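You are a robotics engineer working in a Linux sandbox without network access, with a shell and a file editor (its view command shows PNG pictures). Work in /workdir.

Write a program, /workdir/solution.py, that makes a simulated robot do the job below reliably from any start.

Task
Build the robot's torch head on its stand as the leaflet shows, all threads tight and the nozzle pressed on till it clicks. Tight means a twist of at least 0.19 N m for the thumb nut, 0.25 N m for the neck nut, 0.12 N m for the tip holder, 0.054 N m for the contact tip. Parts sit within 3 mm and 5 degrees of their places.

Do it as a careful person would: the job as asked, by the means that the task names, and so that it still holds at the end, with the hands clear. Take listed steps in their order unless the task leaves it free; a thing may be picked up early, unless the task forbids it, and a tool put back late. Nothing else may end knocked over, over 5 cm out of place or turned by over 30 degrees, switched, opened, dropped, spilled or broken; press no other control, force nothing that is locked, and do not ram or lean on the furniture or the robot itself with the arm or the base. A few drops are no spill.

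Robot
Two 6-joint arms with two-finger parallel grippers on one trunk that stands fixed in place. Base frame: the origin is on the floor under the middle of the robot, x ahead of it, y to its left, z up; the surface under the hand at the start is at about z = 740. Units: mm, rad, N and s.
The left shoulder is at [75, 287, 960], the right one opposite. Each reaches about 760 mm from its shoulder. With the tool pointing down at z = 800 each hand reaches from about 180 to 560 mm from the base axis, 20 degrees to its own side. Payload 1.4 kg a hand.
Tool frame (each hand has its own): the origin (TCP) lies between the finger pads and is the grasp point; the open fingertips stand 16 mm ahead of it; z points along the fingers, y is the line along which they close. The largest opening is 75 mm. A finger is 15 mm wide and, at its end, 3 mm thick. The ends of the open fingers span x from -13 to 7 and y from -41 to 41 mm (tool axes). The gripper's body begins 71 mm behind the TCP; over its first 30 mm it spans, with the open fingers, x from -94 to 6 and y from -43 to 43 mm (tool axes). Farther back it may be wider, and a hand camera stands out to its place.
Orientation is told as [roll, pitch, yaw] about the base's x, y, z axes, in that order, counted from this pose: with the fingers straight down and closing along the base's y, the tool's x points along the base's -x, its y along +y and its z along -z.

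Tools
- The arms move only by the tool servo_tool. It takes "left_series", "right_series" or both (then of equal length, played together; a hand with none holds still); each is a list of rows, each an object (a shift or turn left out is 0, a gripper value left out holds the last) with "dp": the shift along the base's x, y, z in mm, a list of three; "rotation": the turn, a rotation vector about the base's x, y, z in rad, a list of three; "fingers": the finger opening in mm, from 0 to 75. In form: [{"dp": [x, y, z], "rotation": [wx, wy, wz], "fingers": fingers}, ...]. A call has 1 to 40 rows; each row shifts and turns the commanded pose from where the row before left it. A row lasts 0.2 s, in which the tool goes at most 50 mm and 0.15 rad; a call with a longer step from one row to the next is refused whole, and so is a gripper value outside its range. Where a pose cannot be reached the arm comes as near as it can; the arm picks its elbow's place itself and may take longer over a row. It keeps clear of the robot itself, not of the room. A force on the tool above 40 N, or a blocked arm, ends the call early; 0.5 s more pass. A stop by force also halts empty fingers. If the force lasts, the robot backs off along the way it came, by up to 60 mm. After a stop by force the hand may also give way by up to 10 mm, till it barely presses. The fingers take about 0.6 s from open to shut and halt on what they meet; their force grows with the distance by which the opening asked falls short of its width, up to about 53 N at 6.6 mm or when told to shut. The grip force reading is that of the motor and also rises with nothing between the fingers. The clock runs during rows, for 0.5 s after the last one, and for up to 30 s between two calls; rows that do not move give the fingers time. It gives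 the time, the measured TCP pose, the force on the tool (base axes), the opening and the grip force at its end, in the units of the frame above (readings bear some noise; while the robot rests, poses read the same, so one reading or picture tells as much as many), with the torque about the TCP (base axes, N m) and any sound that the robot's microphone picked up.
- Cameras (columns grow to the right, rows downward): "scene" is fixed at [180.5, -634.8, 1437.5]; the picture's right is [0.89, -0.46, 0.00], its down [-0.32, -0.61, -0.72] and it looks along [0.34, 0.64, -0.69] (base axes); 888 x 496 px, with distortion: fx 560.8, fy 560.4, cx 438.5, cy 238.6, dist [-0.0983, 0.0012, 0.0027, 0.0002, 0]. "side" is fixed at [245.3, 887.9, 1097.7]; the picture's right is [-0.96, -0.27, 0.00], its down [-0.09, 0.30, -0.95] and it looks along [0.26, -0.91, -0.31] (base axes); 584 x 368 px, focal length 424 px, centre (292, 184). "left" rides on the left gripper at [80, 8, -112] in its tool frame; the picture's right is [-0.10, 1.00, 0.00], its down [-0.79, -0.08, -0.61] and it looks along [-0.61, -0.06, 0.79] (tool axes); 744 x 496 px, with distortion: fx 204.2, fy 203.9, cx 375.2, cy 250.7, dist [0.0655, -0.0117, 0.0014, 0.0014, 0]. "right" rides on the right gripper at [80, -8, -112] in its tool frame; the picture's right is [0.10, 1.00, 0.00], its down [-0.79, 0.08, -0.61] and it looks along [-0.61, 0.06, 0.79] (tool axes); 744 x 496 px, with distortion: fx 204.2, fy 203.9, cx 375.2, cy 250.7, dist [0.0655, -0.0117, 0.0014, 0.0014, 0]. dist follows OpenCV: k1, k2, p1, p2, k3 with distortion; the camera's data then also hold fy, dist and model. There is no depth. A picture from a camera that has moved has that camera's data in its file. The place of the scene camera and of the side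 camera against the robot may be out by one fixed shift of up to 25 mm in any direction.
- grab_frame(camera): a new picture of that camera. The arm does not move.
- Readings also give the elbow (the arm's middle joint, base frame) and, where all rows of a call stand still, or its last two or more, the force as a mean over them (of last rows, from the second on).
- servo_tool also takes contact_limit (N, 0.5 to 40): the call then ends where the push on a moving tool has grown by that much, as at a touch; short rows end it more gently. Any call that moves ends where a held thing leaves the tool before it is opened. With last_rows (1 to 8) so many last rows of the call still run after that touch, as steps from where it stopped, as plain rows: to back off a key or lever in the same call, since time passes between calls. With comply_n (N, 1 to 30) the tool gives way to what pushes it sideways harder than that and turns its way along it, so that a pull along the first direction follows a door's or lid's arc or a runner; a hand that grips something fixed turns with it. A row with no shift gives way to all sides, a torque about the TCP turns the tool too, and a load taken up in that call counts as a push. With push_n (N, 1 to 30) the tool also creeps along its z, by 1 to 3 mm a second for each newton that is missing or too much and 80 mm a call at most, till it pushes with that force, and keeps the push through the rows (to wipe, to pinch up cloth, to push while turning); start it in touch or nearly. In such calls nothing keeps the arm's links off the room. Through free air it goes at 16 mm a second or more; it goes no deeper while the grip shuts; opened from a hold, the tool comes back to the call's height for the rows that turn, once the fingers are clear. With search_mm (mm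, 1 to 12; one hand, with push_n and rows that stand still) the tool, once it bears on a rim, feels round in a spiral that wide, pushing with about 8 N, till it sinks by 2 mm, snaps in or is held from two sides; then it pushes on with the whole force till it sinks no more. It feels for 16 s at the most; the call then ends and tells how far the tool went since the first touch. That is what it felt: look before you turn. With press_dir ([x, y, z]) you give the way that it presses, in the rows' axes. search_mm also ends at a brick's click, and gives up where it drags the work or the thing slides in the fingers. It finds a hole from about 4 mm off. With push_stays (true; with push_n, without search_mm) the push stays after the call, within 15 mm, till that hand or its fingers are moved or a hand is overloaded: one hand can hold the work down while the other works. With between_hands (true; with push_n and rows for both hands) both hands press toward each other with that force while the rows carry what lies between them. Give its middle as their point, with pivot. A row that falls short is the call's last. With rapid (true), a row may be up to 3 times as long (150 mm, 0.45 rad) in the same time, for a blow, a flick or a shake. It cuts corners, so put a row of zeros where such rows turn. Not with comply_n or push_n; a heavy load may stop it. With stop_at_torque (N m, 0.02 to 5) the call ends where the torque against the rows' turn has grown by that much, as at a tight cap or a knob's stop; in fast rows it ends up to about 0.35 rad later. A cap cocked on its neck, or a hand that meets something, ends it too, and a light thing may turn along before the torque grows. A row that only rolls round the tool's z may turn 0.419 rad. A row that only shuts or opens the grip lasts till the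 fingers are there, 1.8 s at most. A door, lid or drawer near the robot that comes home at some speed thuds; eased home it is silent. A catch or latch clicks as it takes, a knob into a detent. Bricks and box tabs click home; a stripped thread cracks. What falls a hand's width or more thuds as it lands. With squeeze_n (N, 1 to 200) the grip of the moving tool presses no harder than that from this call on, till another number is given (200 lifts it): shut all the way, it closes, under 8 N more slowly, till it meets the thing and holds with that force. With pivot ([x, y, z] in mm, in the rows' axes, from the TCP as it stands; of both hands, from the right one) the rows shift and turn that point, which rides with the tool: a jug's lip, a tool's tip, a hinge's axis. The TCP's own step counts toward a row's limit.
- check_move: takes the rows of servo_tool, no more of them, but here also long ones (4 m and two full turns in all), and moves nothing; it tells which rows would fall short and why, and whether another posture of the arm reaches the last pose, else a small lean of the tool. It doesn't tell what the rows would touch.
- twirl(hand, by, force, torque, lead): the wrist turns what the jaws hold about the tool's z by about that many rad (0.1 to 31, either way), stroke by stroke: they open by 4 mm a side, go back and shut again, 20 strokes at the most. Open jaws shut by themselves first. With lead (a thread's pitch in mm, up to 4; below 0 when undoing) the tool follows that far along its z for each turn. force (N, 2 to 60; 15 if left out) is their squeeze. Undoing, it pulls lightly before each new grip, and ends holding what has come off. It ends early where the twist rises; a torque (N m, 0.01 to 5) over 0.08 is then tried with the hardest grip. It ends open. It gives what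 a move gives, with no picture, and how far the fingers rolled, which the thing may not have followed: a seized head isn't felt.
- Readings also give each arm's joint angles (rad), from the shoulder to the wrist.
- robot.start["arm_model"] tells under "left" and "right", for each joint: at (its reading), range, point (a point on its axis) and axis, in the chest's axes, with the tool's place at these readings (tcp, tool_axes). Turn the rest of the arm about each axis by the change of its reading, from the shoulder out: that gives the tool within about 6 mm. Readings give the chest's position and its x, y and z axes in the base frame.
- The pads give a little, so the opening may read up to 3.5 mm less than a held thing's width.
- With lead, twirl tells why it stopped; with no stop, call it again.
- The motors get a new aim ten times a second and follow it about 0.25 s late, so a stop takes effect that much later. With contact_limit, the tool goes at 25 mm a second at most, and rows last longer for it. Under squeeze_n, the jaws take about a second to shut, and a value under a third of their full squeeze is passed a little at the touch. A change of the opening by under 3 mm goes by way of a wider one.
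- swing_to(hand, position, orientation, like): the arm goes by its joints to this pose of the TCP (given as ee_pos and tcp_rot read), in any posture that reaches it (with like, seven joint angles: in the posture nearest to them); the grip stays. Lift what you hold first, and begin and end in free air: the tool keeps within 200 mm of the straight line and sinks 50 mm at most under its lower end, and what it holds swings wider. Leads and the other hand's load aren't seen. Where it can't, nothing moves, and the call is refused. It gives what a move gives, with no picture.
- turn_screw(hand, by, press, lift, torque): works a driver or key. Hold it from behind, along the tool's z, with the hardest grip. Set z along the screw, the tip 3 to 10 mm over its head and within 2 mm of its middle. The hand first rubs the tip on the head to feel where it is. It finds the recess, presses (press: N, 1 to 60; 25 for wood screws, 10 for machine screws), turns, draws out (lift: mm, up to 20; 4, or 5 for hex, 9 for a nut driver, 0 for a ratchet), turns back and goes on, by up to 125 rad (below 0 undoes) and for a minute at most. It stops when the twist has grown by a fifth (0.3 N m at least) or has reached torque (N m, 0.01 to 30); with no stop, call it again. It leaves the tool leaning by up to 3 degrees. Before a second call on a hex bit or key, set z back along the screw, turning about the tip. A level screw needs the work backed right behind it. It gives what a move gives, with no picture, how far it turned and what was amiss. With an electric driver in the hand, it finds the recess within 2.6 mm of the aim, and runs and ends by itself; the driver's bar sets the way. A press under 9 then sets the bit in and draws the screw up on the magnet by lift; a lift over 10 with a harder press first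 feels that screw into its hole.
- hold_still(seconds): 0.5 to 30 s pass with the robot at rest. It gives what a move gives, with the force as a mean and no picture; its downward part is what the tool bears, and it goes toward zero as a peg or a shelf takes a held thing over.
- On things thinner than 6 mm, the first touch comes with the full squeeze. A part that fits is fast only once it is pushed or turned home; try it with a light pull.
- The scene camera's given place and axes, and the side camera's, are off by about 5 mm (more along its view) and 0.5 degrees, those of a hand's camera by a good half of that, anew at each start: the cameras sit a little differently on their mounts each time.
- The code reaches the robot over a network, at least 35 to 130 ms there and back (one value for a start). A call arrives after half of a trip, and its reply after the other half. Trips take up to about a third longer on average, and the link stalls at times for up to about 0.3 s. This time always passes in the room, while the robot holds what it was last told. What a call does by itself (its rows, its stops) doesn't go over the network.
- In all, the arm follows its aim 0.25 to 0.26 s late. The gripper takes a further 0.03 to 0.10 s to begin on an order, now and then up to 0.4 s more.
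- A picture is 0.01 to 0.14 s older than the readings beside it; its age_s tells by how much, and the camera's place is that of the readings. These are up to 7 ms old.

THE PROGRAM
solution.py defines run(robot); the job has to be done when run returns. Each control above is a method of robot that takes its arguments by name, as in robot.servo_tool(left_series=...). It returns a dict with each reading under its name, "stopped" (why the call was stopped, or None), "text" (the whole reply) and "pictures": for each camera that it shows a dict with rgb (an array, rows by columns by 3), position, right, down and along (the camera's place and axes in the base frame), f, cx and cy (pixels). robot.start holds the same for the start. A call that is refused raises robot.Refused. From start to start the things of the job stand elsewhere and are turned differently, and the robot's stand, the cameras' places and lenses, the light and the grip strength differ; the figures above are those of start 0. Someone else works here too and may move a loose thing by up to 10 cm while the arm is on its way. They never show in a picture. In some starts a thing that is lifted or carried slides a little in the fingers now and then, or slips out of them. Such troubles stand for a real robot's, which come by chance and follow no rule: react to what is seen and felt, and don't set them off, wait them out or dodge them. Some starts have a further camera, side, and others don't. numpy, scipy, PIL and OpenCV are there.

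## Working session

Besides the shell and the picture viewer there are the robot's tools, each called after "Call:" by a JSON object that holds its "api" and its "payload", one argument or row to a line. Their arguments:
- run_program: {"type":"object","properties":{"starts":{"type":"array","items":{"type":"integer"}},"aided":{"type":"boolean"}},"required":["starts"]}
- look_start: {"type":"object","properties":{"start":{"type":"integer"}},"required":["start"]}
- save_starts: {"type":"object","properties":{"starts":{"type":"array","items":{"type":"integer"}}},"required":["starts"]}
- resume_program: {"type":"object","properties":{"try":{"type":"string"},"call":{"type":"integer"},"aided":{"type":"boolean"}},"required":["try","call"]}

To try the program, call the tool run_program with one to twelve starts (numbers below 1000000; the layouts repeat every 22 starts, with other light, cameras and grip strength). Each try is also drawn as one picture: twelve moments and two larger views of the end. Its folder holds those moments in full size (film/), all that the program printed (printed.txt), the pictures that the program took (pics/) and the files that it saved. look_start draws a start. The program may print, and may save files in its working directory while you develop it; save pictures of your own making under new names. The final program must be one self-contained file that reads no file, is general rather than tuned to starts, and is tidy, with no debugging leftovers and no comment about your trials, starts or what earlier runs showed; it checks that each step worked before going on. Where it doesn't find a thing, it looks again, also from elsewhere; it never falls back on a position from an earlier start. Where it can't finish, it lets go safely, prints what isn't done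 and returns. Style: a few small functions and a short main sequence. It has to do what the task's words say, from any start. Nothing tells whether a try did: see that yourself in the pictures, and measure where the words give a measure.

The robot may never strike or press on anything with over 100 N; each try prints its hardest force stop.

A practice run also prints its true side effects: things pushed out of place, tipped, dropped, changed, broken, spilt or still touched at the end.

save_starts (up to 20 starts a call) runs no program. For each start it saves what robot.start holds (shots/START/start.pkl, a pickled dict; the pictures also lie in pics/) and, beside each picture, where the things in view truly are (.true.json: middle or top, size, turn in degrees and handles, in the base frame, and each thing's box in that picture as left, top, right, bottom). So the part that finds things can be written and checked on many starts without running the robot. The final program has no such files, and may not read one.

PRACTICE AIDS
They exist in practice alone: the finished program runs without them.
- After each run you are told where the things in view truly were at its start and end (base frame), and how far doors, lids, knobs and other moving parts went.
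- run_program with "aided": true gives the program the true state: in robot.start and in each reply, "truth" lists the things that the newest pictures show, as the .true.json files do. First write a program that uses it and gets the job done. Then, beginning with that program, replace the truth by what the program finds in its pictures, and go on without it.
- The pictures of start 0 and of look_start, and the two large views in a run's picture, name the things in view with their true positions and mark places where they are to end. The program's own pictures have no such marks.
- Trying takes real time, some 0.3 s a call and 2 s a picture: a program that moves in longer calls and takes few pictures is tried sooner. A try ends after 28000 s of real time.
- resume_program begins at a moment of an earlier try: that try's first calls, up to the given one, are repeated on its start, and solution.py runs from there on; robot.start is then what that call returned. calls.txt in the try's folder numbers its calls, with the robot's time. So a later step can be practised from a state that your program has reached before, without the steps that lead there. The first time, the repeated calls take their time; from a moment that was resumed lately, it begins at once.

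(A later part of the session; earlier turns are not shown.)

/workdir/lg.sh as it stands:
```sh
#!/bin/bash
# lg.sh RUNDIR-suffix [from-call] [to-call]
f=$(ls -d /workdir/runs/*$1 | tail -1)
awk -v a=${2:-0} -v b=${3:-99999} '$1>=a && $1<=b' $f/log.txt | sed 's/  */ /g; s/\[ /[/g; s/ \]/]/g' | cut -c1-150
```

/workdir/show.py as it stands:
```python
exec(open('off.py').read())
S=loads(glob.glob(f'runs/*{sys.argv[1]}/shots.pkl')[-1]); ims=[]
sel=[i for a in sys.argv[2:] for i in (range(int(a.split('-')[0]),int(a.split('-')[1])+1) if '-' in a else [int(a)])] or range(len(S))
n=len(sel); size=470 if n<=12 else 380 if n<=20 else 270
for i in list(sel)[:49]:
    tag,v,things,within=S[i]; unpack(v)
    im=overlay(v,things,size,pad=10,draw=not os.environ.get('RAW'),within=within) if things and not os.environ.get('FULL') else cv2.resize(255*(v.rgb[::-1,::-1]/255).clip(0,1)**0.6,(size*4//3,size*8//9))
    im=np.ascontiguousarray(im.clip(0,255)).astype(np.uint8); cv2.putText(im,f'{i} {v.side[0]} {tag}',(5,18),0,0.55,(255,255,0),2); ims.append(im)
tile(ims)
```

View /workdir/v/a.png

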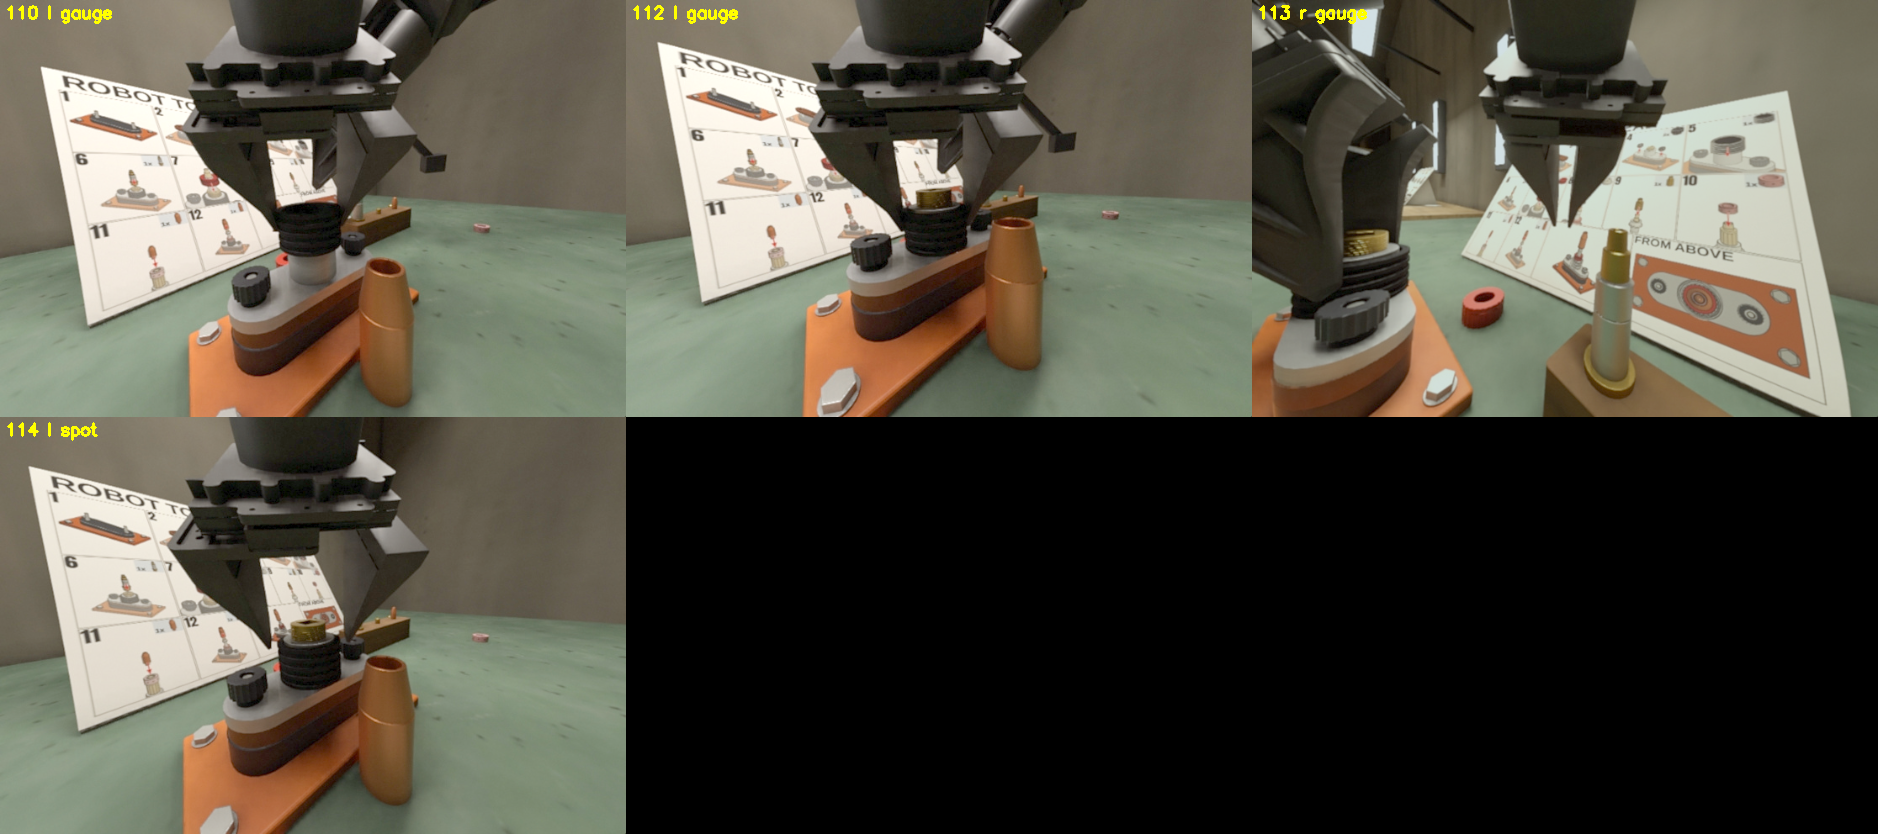

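```bash
cd /workdir; for s in 66 68 69 70 71 72 73; do echo == $s; grep "TROUBLE\|!!" runs/044_start$s/log.txt | grep -v "the twist\|torque" | sed 's/  */ /g' | cut -c1-190 | head -14; done
```

```text
== 66
 525 998 TROUBLE the rubber boot is 4 mm from its place
 804 1627 TROUBLE the fingers missed the insulator sleeve
 1315 3052 !! ['heard: snap']
== 68
 943 1971 !! stopped in row 21 (left hand): the held thing left the tool; the commanded pose is now the 
 960 1995 !! ["left hand out of reach, approached as far as the arm can: row 1 (row 1: the arm can't take that pose from this"]
 1268 2783 !! ['heard: snap']
== 69
 916 2087 !! stopped in row 1 (right hand): the force on the tool passed its limit at 40 N (the reading 
 916 2087 TROUBLE the fingers missed the gas diffuser
 975 2193 !! stopped in row 1 (right hand): the force on the tool passed its limit at 40 N (the reading 
 975 2193 TROUBLE the fingers missed the gas diffuser
 1027 2303 !! stopped in row 4 (right hand): the force on the tool passed its limit at 40 N (the reading 
 1032 2308 !! stopped in row 3 (right hand): the force on the tool passed its limit at 47 N (the reading 
 1033 2309 !! stopped in row 3 (right hand): the force on the tool passed its limit at 51 N (the reading 
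 1348 3248 !! ['heard: snap']
== 70
 207 413 !! ["left hand out of reach, approached as far as the arm can: row 1 (row 1: the arm can't take that pose from this"]
 306 592 TROUBLE the thumb nut is not where it was
 1231 2767 !! ['heard: snap']
== 71
 1119 2397 !! ['heard: thud']
 1137 2452 !! ['heard: thud']
 1139 2457 TROUBLE the contact tip is not on the torch
 1188 2565 TROUBLE the contact tip is not where it was
 1235 2698 TROUBLE the contact tip is not where it was
 1287 2823 TROUBLE the fingers missed the contact tip
 1338 2960 TROUBLE the contact tip is not where it was
 1385 3075 TROUBLE the contact tip is not where it was
== 72
 353 743 !! ["left hand out of reach, approached as far as the arm can: row 1 (row 1: the arm can't take that pose from this"]
 1339 3257 !! ['heard: snap']
== 73
 59 195 !! stopped in row 16 (left hand): the held thing left the tool; the commanded pose is now the ['heard: thud']
 59 195 TROUBLE the insulating plate has left the fingers
 201 428 TROUBLE the thumb nut is not where it was
 582 1187 TROUBLE the torch neck is not where it was
 643 1305 !! stopped in row 11 (left hand): the force on the tool passed its limit at 40 N (the reading 
 644 1307 !! stopped in row 5 (left hand): the force on the tool passed its limit at 40 N (the readings 
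 644 1307 TROUBLE the left arm did not get through: stopped in row 5 (left hand): the force on the tool passed its limit at 40 N (the readings are from after the stop); the commanded pose is
 645 1310 !! stopped in row 12 (left hand): the force on the tool passed its limit at 40 N (the reading 
 645 1310 TROUBLE the torch neck has left the fingers
 692 1408 TROUBLE the torch neck is not to be seen
 751 1537 TROUBLE the fingers missed the torch neck
 798 1641 TROUBLE the torch neck is not to be seen
```

```bash
cd /workdir; ./lg.sh start66 485 526 | cut -c1-140; echo; ./lg.sh start66 790 804 | cut -c1-140; echo;  ./lg.sh start69 900 916 | cut -c1-140; ./lg.sh start69 962 975 | cut -c1-140;  ./lg.sh start69 1020 1040 | grep -v confirm | cut -c1-140
```

```text
 485 920 #116 spot 0.71 [0.26 0.07 0.] [0. 0. 0.] [(0.65,)]
 487 922 at grasp [0.1 0.39 -0.46]
 488 922 opening 49.5 53.5
 489 924 #117 spot 0.59 [0.3 0.16 0.] [0. 0. 0.] [(0.72,)]
 495 945 watcher [557.92 -145.17 895.25] worker -0.8
 497 947 #118 gauge 0.64 [0.87 0.28 -1.64] [0.1 0.6 -0.] [(0.8, [0.0, -0.3, 0.4], 0.6), (0.76, [1.3, -0.8, -0.8], 0.59)]
 497 947 gauged e [-0.8 4.2 59.8] [0.4 0.9 1.6] cmd [0.6 -1.7 -1.2] F [0.4 -0.1 1.7] 49.5
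 499 950 sink 1.3 e [-0.6 0.3 7.3] [0.1 0.4 -0.] cmd [1.3 -2.7 -0.2] F [-4.6 2.7 0.8] 49.5
 500 951 sink 1.9 e [1. -0.7 4.] [-0.1 0.3 0.] cmd [0.3 -2. -0.2] F [-1.2 1. 0.5] 49.5
 502 953 #120 gauge 0.63 [0.36 -0.21 0.21] [-0. -0.3 0.] [(0.8, [-0.2, -0.4, 0.4], 0.58), (0.0,)]
 502 953 gauged e [2.4 1. 5.1] [-0.3 -0.1 1.2] cmd [0.3 -2. -0.2] F [-1.2 1. 0.5] 49.5
 503 955 sink 0.0 e [0.6 0.6 0.4] [-0.3 -0.2 0.] cmd [0.2 -2.3 -0.8] F [0.6 -0.1 2.8] 49.5
 505 957 #122 gauge 0.65 [0.06 -0.05 -0.46] [-0. 0.4 0.] [(0.8, [-0.1, -0.3, 0.3], 0.55), (0.0,)]
 505 957 gauged e [0.6 0.6 1.] [-0. 0.1 0.9] cmd [0.2 -2.3 -0.8] F [0.6 -0.1 2.8] 49.5
 506 959 sink 0.2 e [0.3 0.4 -0.8] [-0. 0.1 -0.] cmd [0. -2.6 -1.2] F [-0.5 0.9 2.2] 49.5
 507 960 sink 0.0 e [0.1 0. -3.3] [-0. 0.1 -0.] cmd [0. -2.5 -0.7] F [1. 1. 2.] 49.5
 508 961 sink 0.2 e [0.1 -0.2 -5.1] [-0. 0.1 -0.] cmd [0. -2.3 -0.9] F [-0.4 0.5 1.6] 49.5
 509 962 sink 0.3 e [-0.4 -0.1 -9.1] [0.1 0.2 -0.] cmd [0.5 -2.3 -1.] F [0.8 -0.1 0.8] 49.5
 510 963 sink 0.4 e [0.3 0.1 -13.] [0. 0.1 -0.] cmd [-0.1 -2.5 -1.1] F [-0.2 0. 2.1] 49.5
 511 964 sink 0.7 e [0.4 0.4 -16.7] [0. 0.1 0.] cmd [-0.2 -2.8 -1.4] F [-0.2 0.3 0.4] 49.5
 512 966 sink 0.7 e [0.5 0. -20.7] [0. 0.1 0.] cmd [-0.2 -2.4 -1.4] F [0.2 0.1 2.1] 49.5
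 513 967 sink 0.8 e [0.4 0.1 -24.6] [0. 0.1 -0.] cmd [-0.1 -2.4 -1.5] F [0.4 -0.6 1.8] 49.5
 514 968 sink 0.2 e [0. -0.2 -29.1] [0. 0. 0.] cmd [0.3 -2.1 -1.] F [1. 0.1 2.] 49.5
 515 969 sink 1.8 e [0.4 0.3 -31.5] [0.1 0.1 0.] cmd [0. -2.6 -2.6] F [-0.7 0.8 6.2] 49.5
 516 970 sink 4.9 e [0.5 0.6 -32.4] [0.1 0.1 -0.] cmd [-0.1 -2.9 -5.7] F [-3.1 2.8 12.] 49.5
 517 971 sink 6.4 e [0.3 -0.3 -33.] [-0.1 -0. -0.] cmd [-0.3 -2.5 -7.1] F [-5. 3.3 14.9] 49.5
 518 973 sink 7.8 e [0.4 -0.3 -33.5] [0.1 -0. 0.] cmd [-0.4 -2.5 -8.6] F [-6.6 4.7 17.7] 49.5
 520 975 #124 gauge 0.63 [-0.16 0. -0.47] [0. 0.9 -0.] [(0.76, [0.1, 0.1, 0.1], 0.67), (0.0,)]
 520 975 blocked e [0.3 -0.4 1.4] [0.5 0.4 0.6] cmd [-0.4 -2.5 -8.6] F [-6.6 4.7 17.7] 49.5
 525 998 #126 spot 0.65 [0.79 -0.1 2.71] [0. 0. 0.] [(0.57,)]
 525 998 rests rubber boot [0.79 -0.1 4.09 0. 0. -2.37]
 525 998 TROUBLE the rubber boot is 4 mm from its place

 792 1601 #195 spot 0.73 [-0.1 0.22 -0.08] [0. 0. 0.] [(0.83,)]
 792 1601 rests wire liner [-0.1 0.22 -0.72 0. 0. 0.31]
 792 1601 state 8 calls 792 cpu 127 MB 249
 792 1601 PART insulator sleeve
 792 1601 plan insulator sleeve left 1.83 -1.17 0.65
 797 1620 #196 spot 0.64 [-0.06 0.06 0.] [0. 0. 0.] [(0.62,)]
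 800 1623 #197 spot 0.59 [0.19 -0.14 0.] [0. 0. 0.] [(0.53,)]
 803 1626 at grasp [0.4 1.69 -1.95]
 804 1627 opening 27.0 52.8
 804 1627 TROUBLE the fingers missed the insulator sleeve

 901 2058 #198 measure 0.65 [0. 0. -0.38] [0. 0. 0.] [(0.83, [0.4, 0.3, 0.3], 0.63)]
 903 2063 #199 spot 0.71 [0.32 0.22 0.4] [0. 0. 0.] [(0.81,)]
 903 2063 rests tip holder [0.32 0.22 0.02 0. 0. -2.67]
 903 2063 state 10 calls 903 cpu 125 MB 243
 903 2063 PART gas diffuser
 903 2063 plan gas diffuser right 1.9 0.86 0.55
 908 2080 #200 spot 0.75 [-0.07 -0.17 0.] [0. 0. 0.] [(0.75,)]
 912 2083 #201 spot 0.73 [-0.02 -0.04 0.] [0. 0. 0.] [(0.61,)]
 915 2086 at grasp [-4.19 -1.1 -1.08]
 916 2087 !! stopped in row 1 (right hand): the force on the tool passed its limit at 40 N (the reading 
 916 2087 opening 31.8 0.0
 916 2087 TROUBLE the fingers missed the gas diffuser
 964 2176 confirm rack [563.69 -214.35 740.] 1.56 0.71
 964 2176 confirm gas nozzle [339.58 -158.02 740.] 0.0 0.71
 964 2177 confirm gas diffuser [307.56 -208.92 740.] 0.0 0.78
 964 2177 confirm contact tip [563.29 -269.38 775.] 1.56 0.67
 964 2177 #202 survey 0 [0. 0. 0.] [0. 0. 0.] [(0.87,), (0.93,)]
 964 2178 plan gas diffuser right 2.6 1.1 0.55
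 967 2186 #222 spot 0.76 [-0.17 -0.11 0.] [0. 0. 0.] [(0.7,)]
 971 2190 #223 spot 0.75 [-0.06 0.12 0.] [0. 0. 0.] [(0.56,)]
 974 2192 at grasp [-7.86 -3.74 -2.36]
 975 2193 !! stopped in row 1 (right hand): the force on the tool passed its limit at 40 N (the reading 
 975 2193 opening 30.5 0.1
 975 2193 TROUBLE the fingers missed the gas diffuser
 1023 2290 #224 survey 0 [0. 0. 0.] [0. 0. 0.] [(0.87,), (0.94,)]
 1023 2291 plan gas diffuser right 2.4 1.1 0.55
 1026 2302 #244 spot 0.76 [-0.06 -0.14 0.] [0. 0. 0.] [(0.69,)]
 1027 2303 !! stopped in row 4 (right hand): the force on the tool passed its limit at 40 N (the reading 
 1030 2306 #245 spot 0.76 [0.01 0.12 0.] [0. 0. 0.] [(0.57,)]
 1032 2308 !! stopped in row 3 (right hand): the force on the tool passed its limit at 47 N (the reading 
 1033 2309 !! stopped in row 3 (right hand): the force on the tool passed its limit at 51 N (the reading 
 1033 2309 at grasp [-8.47 -5.88 0.3]
 1034 2309 opening 18.3 59.1
 1035 2310 #246 spot 0.72 [0.75 -0.2 0.] [0. 0. 0.] [(0.62,)]
```

```bash
cd /workdir; cat > t30.py <<'E'
import glob,re,numpy as np,collections,sys
D=collections.defaultdict(list)
for f in sorted(glob.glob(f'runs/{sys.argv[1]}_start*/log.txt')):
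    part=None
    for l in open(f):
        w=l.split(None,2)[2].strip() if len(l.split())>2 else ''
        if w.startswith('PART'): part=w[5:]
        if w.startswith('at grasp'): g=[float(x) for x in re.findall(r'-?\d+\.?\d*',w)]
        if w.startswith('opening'): D[part].append(g+[float(x) for x in w.split()[1:]])
np.set_printoptions(precision=1,suppress=True,linewidth=200)
for p,v in D.items():
    v=np.array(v); print(p,'xy',np.hypot(v[:,0],v[:,1]),'\n   z',v[:,2],'\n   open',v[:,3],'F',v[:,4].round())
E
python3 t30.py 044
```

```text
insulating plate xy [0.4 0.7 0.5 0.5 0.4 0.6 0.1 0.1 0.4] 
   z [ 0.2 -0.6  0.4 -0.6  0.1  0.1 -0.8  0.5  0.2] 
   open [46.2 46.2 45.9 46.1 46.1 46.2 46.1 45.7 45.9] F [52. 56. 56. 59. 50. 60. 59. 51. 51.]
torch body xy [0.6 0.7 2.3 0.5 0.5 0.9 1.1 0.5] 
   z [-0.   0.1  0.2  0.6 -0.4  0.3 -0.9  0.4] 
   open [38.8 39.3 39.3 39.5 39.6 39.3 39.4 39. ] F [52. 55. 56. 59. 50. 60. 59. 51.]
thumb nut xy [0.4 0.6 0.9 0.4 0.1 0.7 0.2 2.2 0.4 0.6 0.4 0.9 0.5 0.5 1.3 0.6] 
   z [-0.   0.4 -0.1 -0.7 -0.2  0.   0.3 -2.9 -0.4 -0.  -0.3  0.1  0.6  0.2 -1.2  0.1] 
   open [22.8 22.7 22.6 22.8 22.4 22.6 22.6 22.6 22.2 22.7 22.7 22.7 22.4 22.7 20.7 22.8] F [53. 53. 56. 55. 56. 56. 59. 59. 50. 50. 60. 60. 59. 59. 51. 51.]
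rubber boot xy [0.4 1.  1.6 0.4 0.3 1.  0.6 0.6] 
   z [-0.5  0.4  1.1 -0.5 -0.9 -0.2 -0.2 -0.1] 
   open [49.5 49.7 49.4 48.4 49.6 48.6 48.5 49.2] F [54. 55. 56. 58. 50. 60. 59. 51.]
torch neck xy [ 0.8 11.8  0.8  3.2  0.7  0.8  0.3  0.7  0.9  0.2  8.1  0.6] 
   z [ 0.1  9.3 -1.1  3.2 -1.7 -0.1  0.8 -0.3 -0.  -0.2  8.7 -1. ] 
   open [17.5 15.6 21.6 21.5 21.7 17.6 17.1 17.1 17.1 17.4 16.5  0.3] F [53. 55. 55. 55. 55. 56. 60. 50. 60. 59. 51. 39.]
neck nut xy [0.3 0.2 0.6 0.7 0.6 0.4] 
   z [-0.6 -0.7  0.2  0.1  0.1  0. ] 
   open [36.3 36.2 36.5 36.6 36.3 36.5] F [53. 56. 59. 50. 60. 59.]
wire liner xy [0.5 0.7 0.5 0.7 1.  0.2] 
   z [-0.6 -0.4 -0.1  0.6  0.1 -1. ] 
   open [7.5 7.3 7.5 7.3 6.9 7.4] F [53. 56. 59. 50. 60. 59.]
insulator sleeve xy [1.7 0.7 0.8 0.6 0.5 2.5 0.7] 
   z [-1.9  0.6  0.2  0.1 -0.2  3.  -0. ] 
   open [27.  21.9 21.7 22.1 21.8 22.3 22. ] F [53. 53. 56. 59. 50. 60. 59.]
tip holder xy [0.6 0.5 1.7 2.9 2.5 0.8] 
   z [ 0.5 -0.6 -3.2  2.9 -2.3 -0. ] 
   open [16.1 15.8 15.7 15.9 15.8 16.1] F [53. 56. 59. 50. 60. 59.]
gas diffuser xy [ 0.8  0.3  4.3  8.7 10.3  0.8  0.5  0.6] 
   z [-0.1  0.1 -1.1 -2.4  0.3 -0.5 -0.1  0.1] 
   open [18.6 18.6 31.8 30.5 18.3 18.6 18.4 18.5] F [53. 56.  0.  0. 59. 50. 60. 59.]
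contact tip xy [0.9 0.7 1.1 0.7 0.2 0.7 0.7] 
   z [ 0.3 -0.1 -1.4  0.1  0.1 -0.4  0. ] 
   open [8.7 8.9 8.8 8.8 8.8 0.  8.6] F [53. 55. 59. 50. 60. 41. 59.]
gas nozzle xy [0.7 0.5 0.9 1.1 0.3] 
   z [-0.1  0.2 -0.4 -1.3 -0.1] 
   open [28.2 27.9 28.2 28.3 27.9] F [53. 56. 58. 50. 59.]
```

```bash
cd /workdir; ./lg.sh start71 | awk '/PART wire liner/{p=1} /PART insulator/{p=0} p' | cut -c1-140
```

```text
 627 1375 PART wire liner
 627 1376 plan wire liner right 3.76 0.31 0.75
 632 1392 #151 spot 0.68 [-0.75 -0.63 0.] [0. 0. 0.] [(0.88,)]
 636 1395 #152 spot 0.66 [-0.17 -0.14 0.] [0. 0. 0.] [(0.76,)]
 636 1395 at grasp [0.72 0.65 0.11]
 637 1396 opening 6.9 59.7
 638 1397 #153 spot 0.6 [-0.04 -0.19 0.] [0. 0. 0.] [(0.78,)]
 644 1417 watcher [568.24 180.53 882.78] worker 0.62
 646 1420 #154 gauge 0.69 [-1.09 0.5 0.9] [-0. -0.1 0.] [(0.72, [-1.2, 1.3, -0.2], 0.66), (0.87, [-0.6, -0.2, 0.3], 0.62)]
 646 1420 gauged e [-1.1 0.5 52.5] [0.1 0.3 0.2] cmd [1.8 1.5 4.2] F [5.6 4.3 1.7] 7.0
 648 1422 sink 0.0 e [-0.6 -0.2 6.4] [0. 0.1 0.] cmd [2.1 1.2 4.4] F [2.2 1.6 -0.1] 7.0
 649 1423 sink 1.7 e [0.9 0.6 4.1] [0.2 -0.1 -0.] cmd [1.3 0.7 3.6] F [4.8 3.4 1.3] 7.0
 651 1426 #156 gauge 0.7 [-0.1 -0.01 -0.05] [0. -0. -0.] [(0.71, [-0.8, 1.1, 0.0], 0.66), (0.0,)]
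 651 1426 gauged e [1.2 1. 3.4] [0.2 0. 0.2] cmd [1.3 0.7 3.6] F [4.8 3.4 1.3] 7.0
 653 1429 #158 gauge 0.7 [0.19 -0.01 -0.21] [0. 0. -0.] [(0.73, [-0.9, 1.0, -0.1], 0.66), (0.0,)]
 653 1429 gauged e [1.3 1.1 3.4] [0.2 0. 0.2] cmd [1.3 0.7 3.6] F [4.8 3.4 1.3] 7.0
 654 1430 sink 0.0 e [0.1 0.8 0.5] [0.2 -0.1 0.] cmd [1.6 -0. 1.8] F [4.6 4.5 1.5] 7.0
 655 1432 sink 4.1 e [2.7 1.6 2.6] [0.6 -0.6 -0.] cmd [-0.6 -1.1 -3.3] F [-5.4 -4.8 -2.4] 7.0
 656 1433 sink 2.2 e [1.6 2.5 -1.3] [0.5 -0.8 -0.] cmd [-1.4 -3.4 -6.2] F [2.2 2.2 5.9] 7.0
 657 1435 sink 2.9 e [4. 3.1 -2.6] [0.9 -1.3 -0.] cmd [-4.6 -5.6 -11.3] F [-4. -4.5 4.1] 7.0
 658 1436 sink 4.4 e [4.5 2.9 -3.1] [0.8 -1.2 0.] cmd [-5.7 -5.7 -13.7] F [-0.4 -0.5 8.5] 7.0
 659 1437 sink 1.2 e [5.1 4.1 -8.2] [1.1 -1.4 0.] cmd [-6. -6.7 -10.6] F [2. 1.5 2.6] 7.0
 660 1438 sink 2.0 e [5.7 3.4 -11.4] [1. -1.4 -0.] cmd [-6.6 -6.1 -11.4] F [0.9 1.1 1.9] 7.0
 661 1439 sink 4.6 e [5.2 3.9 -12.8] [1.1 -1.4 0.] cmd [-6.1 -6.6 -14.] F [0.6 0.5 10.3] 7.0
 662 1440 sink 6.4 e [6.6 3.2 -13.1] [1.2 -1.6 -0.] cmd [-7.3 -5.8 -15.7] F [-0.7 0. 9.7] 7.0
 663 1442 sink 1.8 e [7.1 4.6 -19.7] [1.3 -1.7 -0.] cmd [-7.7 -7.2 -11.2] F [1. 1.4 1.5] 7.0
 664 1443 sink 1.9 e [7.3 4.9 -23.6] [1.4 -1.8 -0.] cmd [-7.7 -7.5 -11.3] F [2.9 3.5 2.4] 7.0
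 665 1445 sink 3.3 e [7.6 4.3 -26.2] [1.4 -1.8 -0.] cmd [-8. -6.9 -12.7] F [1.8 2.2 5.9] 7.0
 666 1446 sink 6.4 e [7.6 4.7 -27.1] [1.4 -1.9 -0.] cmd [-7.9 -7.4 -15.8] F [0.1 -0.2 10.] 7.0
 667 1447 sink 8.0 e [7.7 5.2 -27.5] [1.6 -2. 0.] cmd [-7.8 -7.6 -17.4] F [-0.7 0.6 11.7] 7.0
 669 1450 #160 gauge 0.67 [0.72 -0.01 -2.39] [-0. 0.2 0.] [(0.49, [-1.1, 1.8, 0.7], 0.63), (0.0,)]
 669 1450 blocked e [8.6 6.1 13.3] [1.1 -1.8 -0.1] cmd [-7.8 -7.6 -17.4] F [-0.7 0.6 11.7] 7.0
 672 1456 sink 1.0 e [6.4 4.7 13.5] [1.6 -1.8 0.] cmd [-11.1 -8.6 -20.3] F [0. 0.2 12.4] 7.0
 673 1457 sink 4.1 e [6.4 5.6 12.6] [1.7 -2. 0.] cmd [-10.8 -9.9 -23.9] F [-3.4 -2.3 13.1] 7.0
 674 1459 sink 0.0 e [7.9 6.4 3.4] [1.6 -1.9 0.] cmd [-12.3 -11. -16.7] F [1.1 0.7 3.1] 7.0
 676 1461 #162 gauge 0.68 [0.01 -0.04 0.45] [-0. 0.1 0.] [(0.62, [-0.9, 2.1, 1.4], 0.65), (0.0,)]
 676 1461 gauged e [7.5 6.3 2.8] [1.6 -1.8 -0.3] cmd [-12.3 -11. -16.7] F [1.1 0.7 3.1] 7.0
 678 1464 #164 gauge 0.68 [-0.02 -0.02 0.04] [-0. 0.1 0.] [(0.6, [-0.9, 2.2, 1.6], 0.65), (0.0,)]
 678 1464 gauged e [7.5 6.2 2.5] [1.5 -1.8 -0.3] cmd [-12.3 -11. -16.7] F [1.1 0.7 3.1] 7.0
 679 1467 sink 0.0 e [6.9 6.4 -1.3] [1.8 -2.2 -0.] cmd [-16.4 -16. -26.1] F [1.4 0.9 10.7] 7.0
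 680 1468 sink 1.6 e [7.2 6.2 -1.6] [1.8 -2.2 -0.] cmd [-16.6 -15.8 -27.7] F [-1.2 0. 8.6] 7.0
 681 1470 sink 2.9 e [7.3 6.3 -2.4] [1.9 -2.1 -0.] cmd [-16.8 -15.8 -29.] F [-0.5 -0.8 13.3] 7.0
 682 1471 sink 4.2 e [7.6 6.3 -3.1] [2. -2.3 -0.] cmd [-17. -15.7 -30.3] F [-2.2 -2.3 16.7] 7.0
 683 1473 sink 6.0 e [8.4 6.4 -3.2] [2.2 -2.6 0.] cmd [-17.4 -15.7 -32.1] F [-3.3 -2.9 15.9] 7.0
 684 1475 sink 0.0 e [9.1 6.9 -13.6] [1.9 -2.2 0.] cmd [-18.4 -16.6 -23.8] F [1.6 3. 3.8] 7.0
 685 1476 sink 0.3 e [9.4 6.5 -17.3] [1.8 -2. -0.] cmd [-18.9 -16.4 -24.1] F [2.9 2.9 2.9] 7.0
 687 1479 #166 gauge 0.66 [1.42 -0.07 -1.27] [0. 0. -0.] [(0.49, [-1.5, 2.5, 1.1], 0.61), (0.0,)]
 687 1479 blocked e [9.7 7.6 -3.4] [1.5 -1.8 -0.4] cmd [-18.9 -16.4 -24.1] F [2.9 2.9 2.9] 7.0
 692 1500 #168 spot 0.64 [-0.4 0.28 -4.01] [0. 0. 0.] [(0.78,)]
 692 1500 rests wire liner [-0.4 0.28 -7.37 0. 0. 0.29]
 692 1500 state 8 calls 692 cpu 106 MB 243
```

```bash
cd /workdir; FULL=1 python3 show.py start71 158-163 166-168
```

```text
(no output)
```

View /workdir/v/a.png

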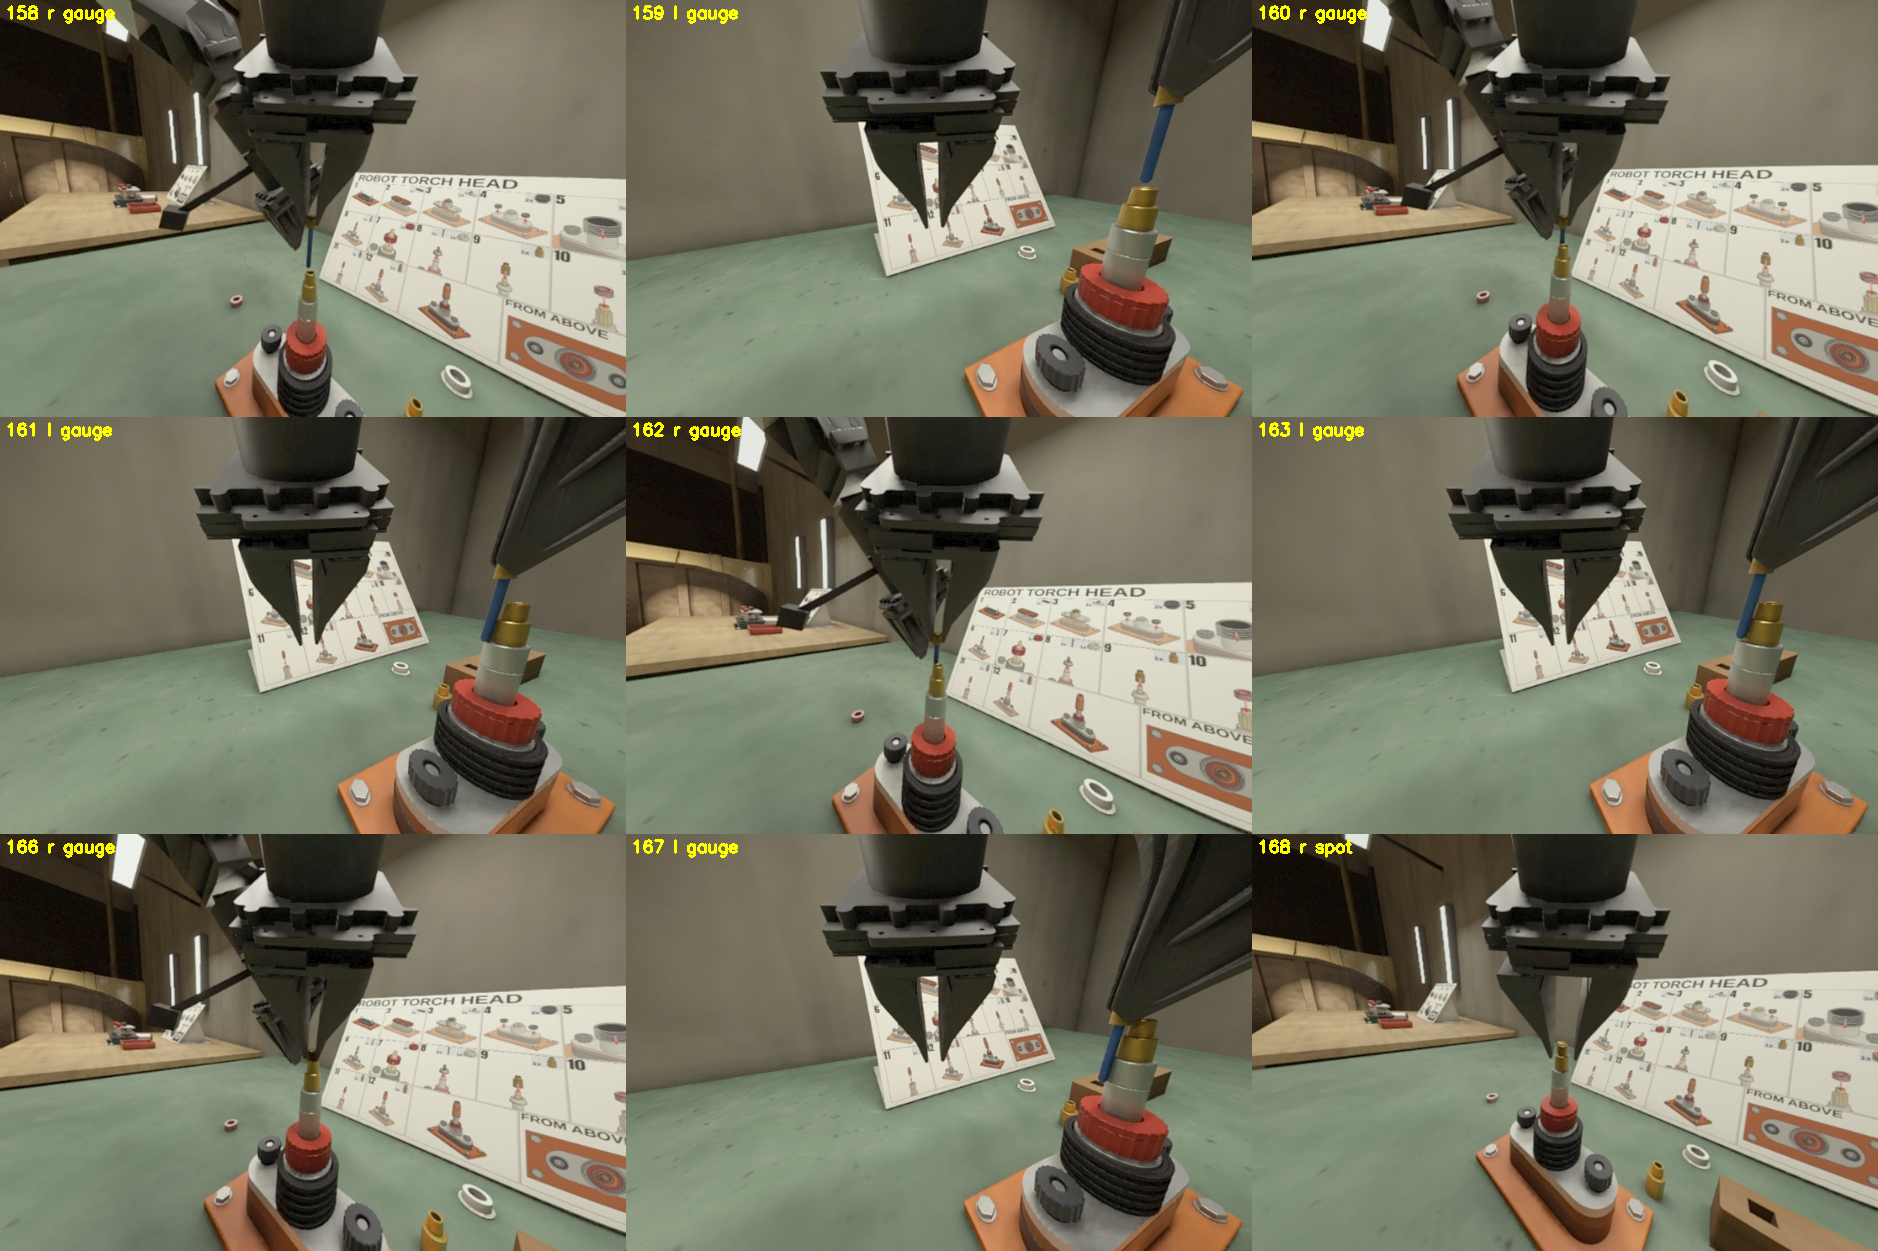

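```bash
cd /workdir; cat > t31.py <<'E'
import glob,re,numpy as np,collections,sys
D=collections.defaultdict(list)
for f in sorted(glob.glob(f'runs/{sys.argv[1]}_start*/log.txt')):
    part=None; last=None
    for l in open(f):
        w=l.split(None,2)[2].strip() if len(l.split())>2 else ''
        if w.startswith('PART'): part=w[5:]; D[part].append([f.split('start')[1].split('/')[0]])
        if w.startswith('blocked'):
            g=[float(x) for x in re.findall(r'-?\d+\.?\d*',w)]
            D[part][-1].append(f'{np.hypot(*g[:2]):.1f}/{g[2]:.0f}')
for p,v in D.items():
    print(p,' | '.join(' '.join(x) for x in v))
E
python3 t31.py 044; for s in 66 68 69 70 72; do ./lg.sh start$s | grep rests | awk '{printf "%s:%s ", $4$5, $(NF-3)}'; echo; done
```

```text
insulating plate 66 0.9/0 | 67 0.6/0 | 68 0.7/0 | 69 0.6/-0 | 70 0.3/5 0.1/1 | 71 0.6/0 | 72 0.6/0 | 73 0.7/0
torch body 66 1.2/0 | 67 0.3/1 | 68 1.0/0 | 69 1.0/0 | 70 0.8/1 | 71 6.8/25 0.5/1 | 72 0.8/1 | 73 1.4/0
thumb nut 66 8.3/10 8.1/10 0.5/1 | 66 0.4/0 | 67 0.8/1 | 67 0.4/0 | 68 0.8/1 | 68 0.6/0 | 69 0.6/0 | 69 1.2/1 | 70 1.1/1 | 70 0.6/1 | 71 1.9/1 | 71 0.6/1 | 72 1.5/0 | 72 0.3/0 | 73 0.8/0 | 73 1.0/0
rubber boot 66 0.5/1 | 67 3.3/32 1.0/1 | 68 0.5/1 | 69 0.4/1 | 70 1.3/1 | 71 0.4/1 | 72 0.6/1 | 73 0.4/22 1.7/1
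torch neck 66 1.1/0 | 67 | 68 5.9/17 1.8/28 1.4/-0 | 69 1.3/0 | 70 0.3/-0 | 71 0.4/1 | 72 0.5/0 | 73
neck nut 66 0.1/-1 | 68 2.2/21 1.9/4 0.1/-1 | 69 0.5/-1 | 70 0.1/-1 | 71 1.4/-1 | 72 1.1/5 3.1/4 3.4/4 3.7/3 0.9/-1
wire liner 66 1.1/-1 | 68 0.6/-1 | 69 1.4/-1 | 70 0.9/-1 | 71 10.5/13 12.3/-3 | 72 0.9/26 2.2/-1
insulator sleeve 66 1.4/-0 | 68 1.2/-0 | 69 1.8/-0 | 70 1.0/-0 | 71 3.1/13 4.1/13 3.5/12 3.9/12 4.2/12 4.4/13 5.0/12 3.9/-1 | 72 3.1/14 2.2/-0
tip holder 66 2.2/6 0.5/0 | 68 0.2/0 | 69 0.5/0 | 70 0.9/0 | 71 0.7/5 0.8/-2 | 72 2.2/7 0.6/0
gas diffuser 66 0.1/1 | 68 0.4/1 | 69 1.6/13 1.3/13 0.3/0 | 70 2.7/12 3.2/19 4.6/13 1.3/-0 | 71 0.4/0 | 72 0.1/0
contact tip 66 0.8/0 | 68 0.7/-0 | 69 0.5/1 | 70 0.7/0 | 71 5.0/-4 | 72 5.0/3 0.4/1
gas nozzle 66 1.3/7 0.1/-2 | 68 0.1/-2 | 69 1.3/14 1.2/-2 | 70 0.5/-1 | 72 0.9/17 6.2/2
insulatingplate:0.3 torchbody:0.97 thumbnut:-0.29 thumbnut:-0.25 rubberboot:4.09 rubberboot:0.18 torchneck:-0.06 necknut:0.43 wireliner:-0.72 insulatorsleeve:0.71 tipholder:-0.09 gasdiffuser:0.38 contacttip:-0.62 gasnozzle:-1.05 
insulatingplate:0.38 torchbody:0.39 thumbnut:-1.14 thumbnut:-0.83 rubberboot:1.21 torchneck:0.14 necknut:0.28 wireliner:-0.8 insulatorsleeve:0.42 tipholder:0.33 gasdiffuser:0.4 contacttip:-0.11 gasnozzle:-1.31 
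insulatingplate:0.35 torchbody:0.65 thumbnut:-0.18 thumbnut:-0.23 rubberboot:1.02 torchneck:-0.34 necknut:0.41 wireliner:-0.92 insulatorsleeve:0.22 tipholder:0.02 gasdiffuser:0.49 contacttip:-0.14 gasnozzle:-0.85 
insulatingplate:0.32 torchbody:0.58 thumbnut:-0.18 thumbnut:0.07 rubberboot:1.82 torchneck:-0.32 necknut:0.33 wireliner:-1.03 insulatorsleeve:0.37 tipholder:-0.1 gasdiffuser:0.78 contacttip:-0.24 gasnozzle:-0.19 
insulatingplate:0.43 torchbody:0.92 thumbnut:-0.6 thumbnut:0.24 rubberboot:1.1 torchneck:0.03 necknut:0.23 wireliner:-0.34 insulatorsleeve:0.8 tipholder:0.63 gasdiffuser:0.67 contacttip:0.13 gasnozzle:0.06 
```

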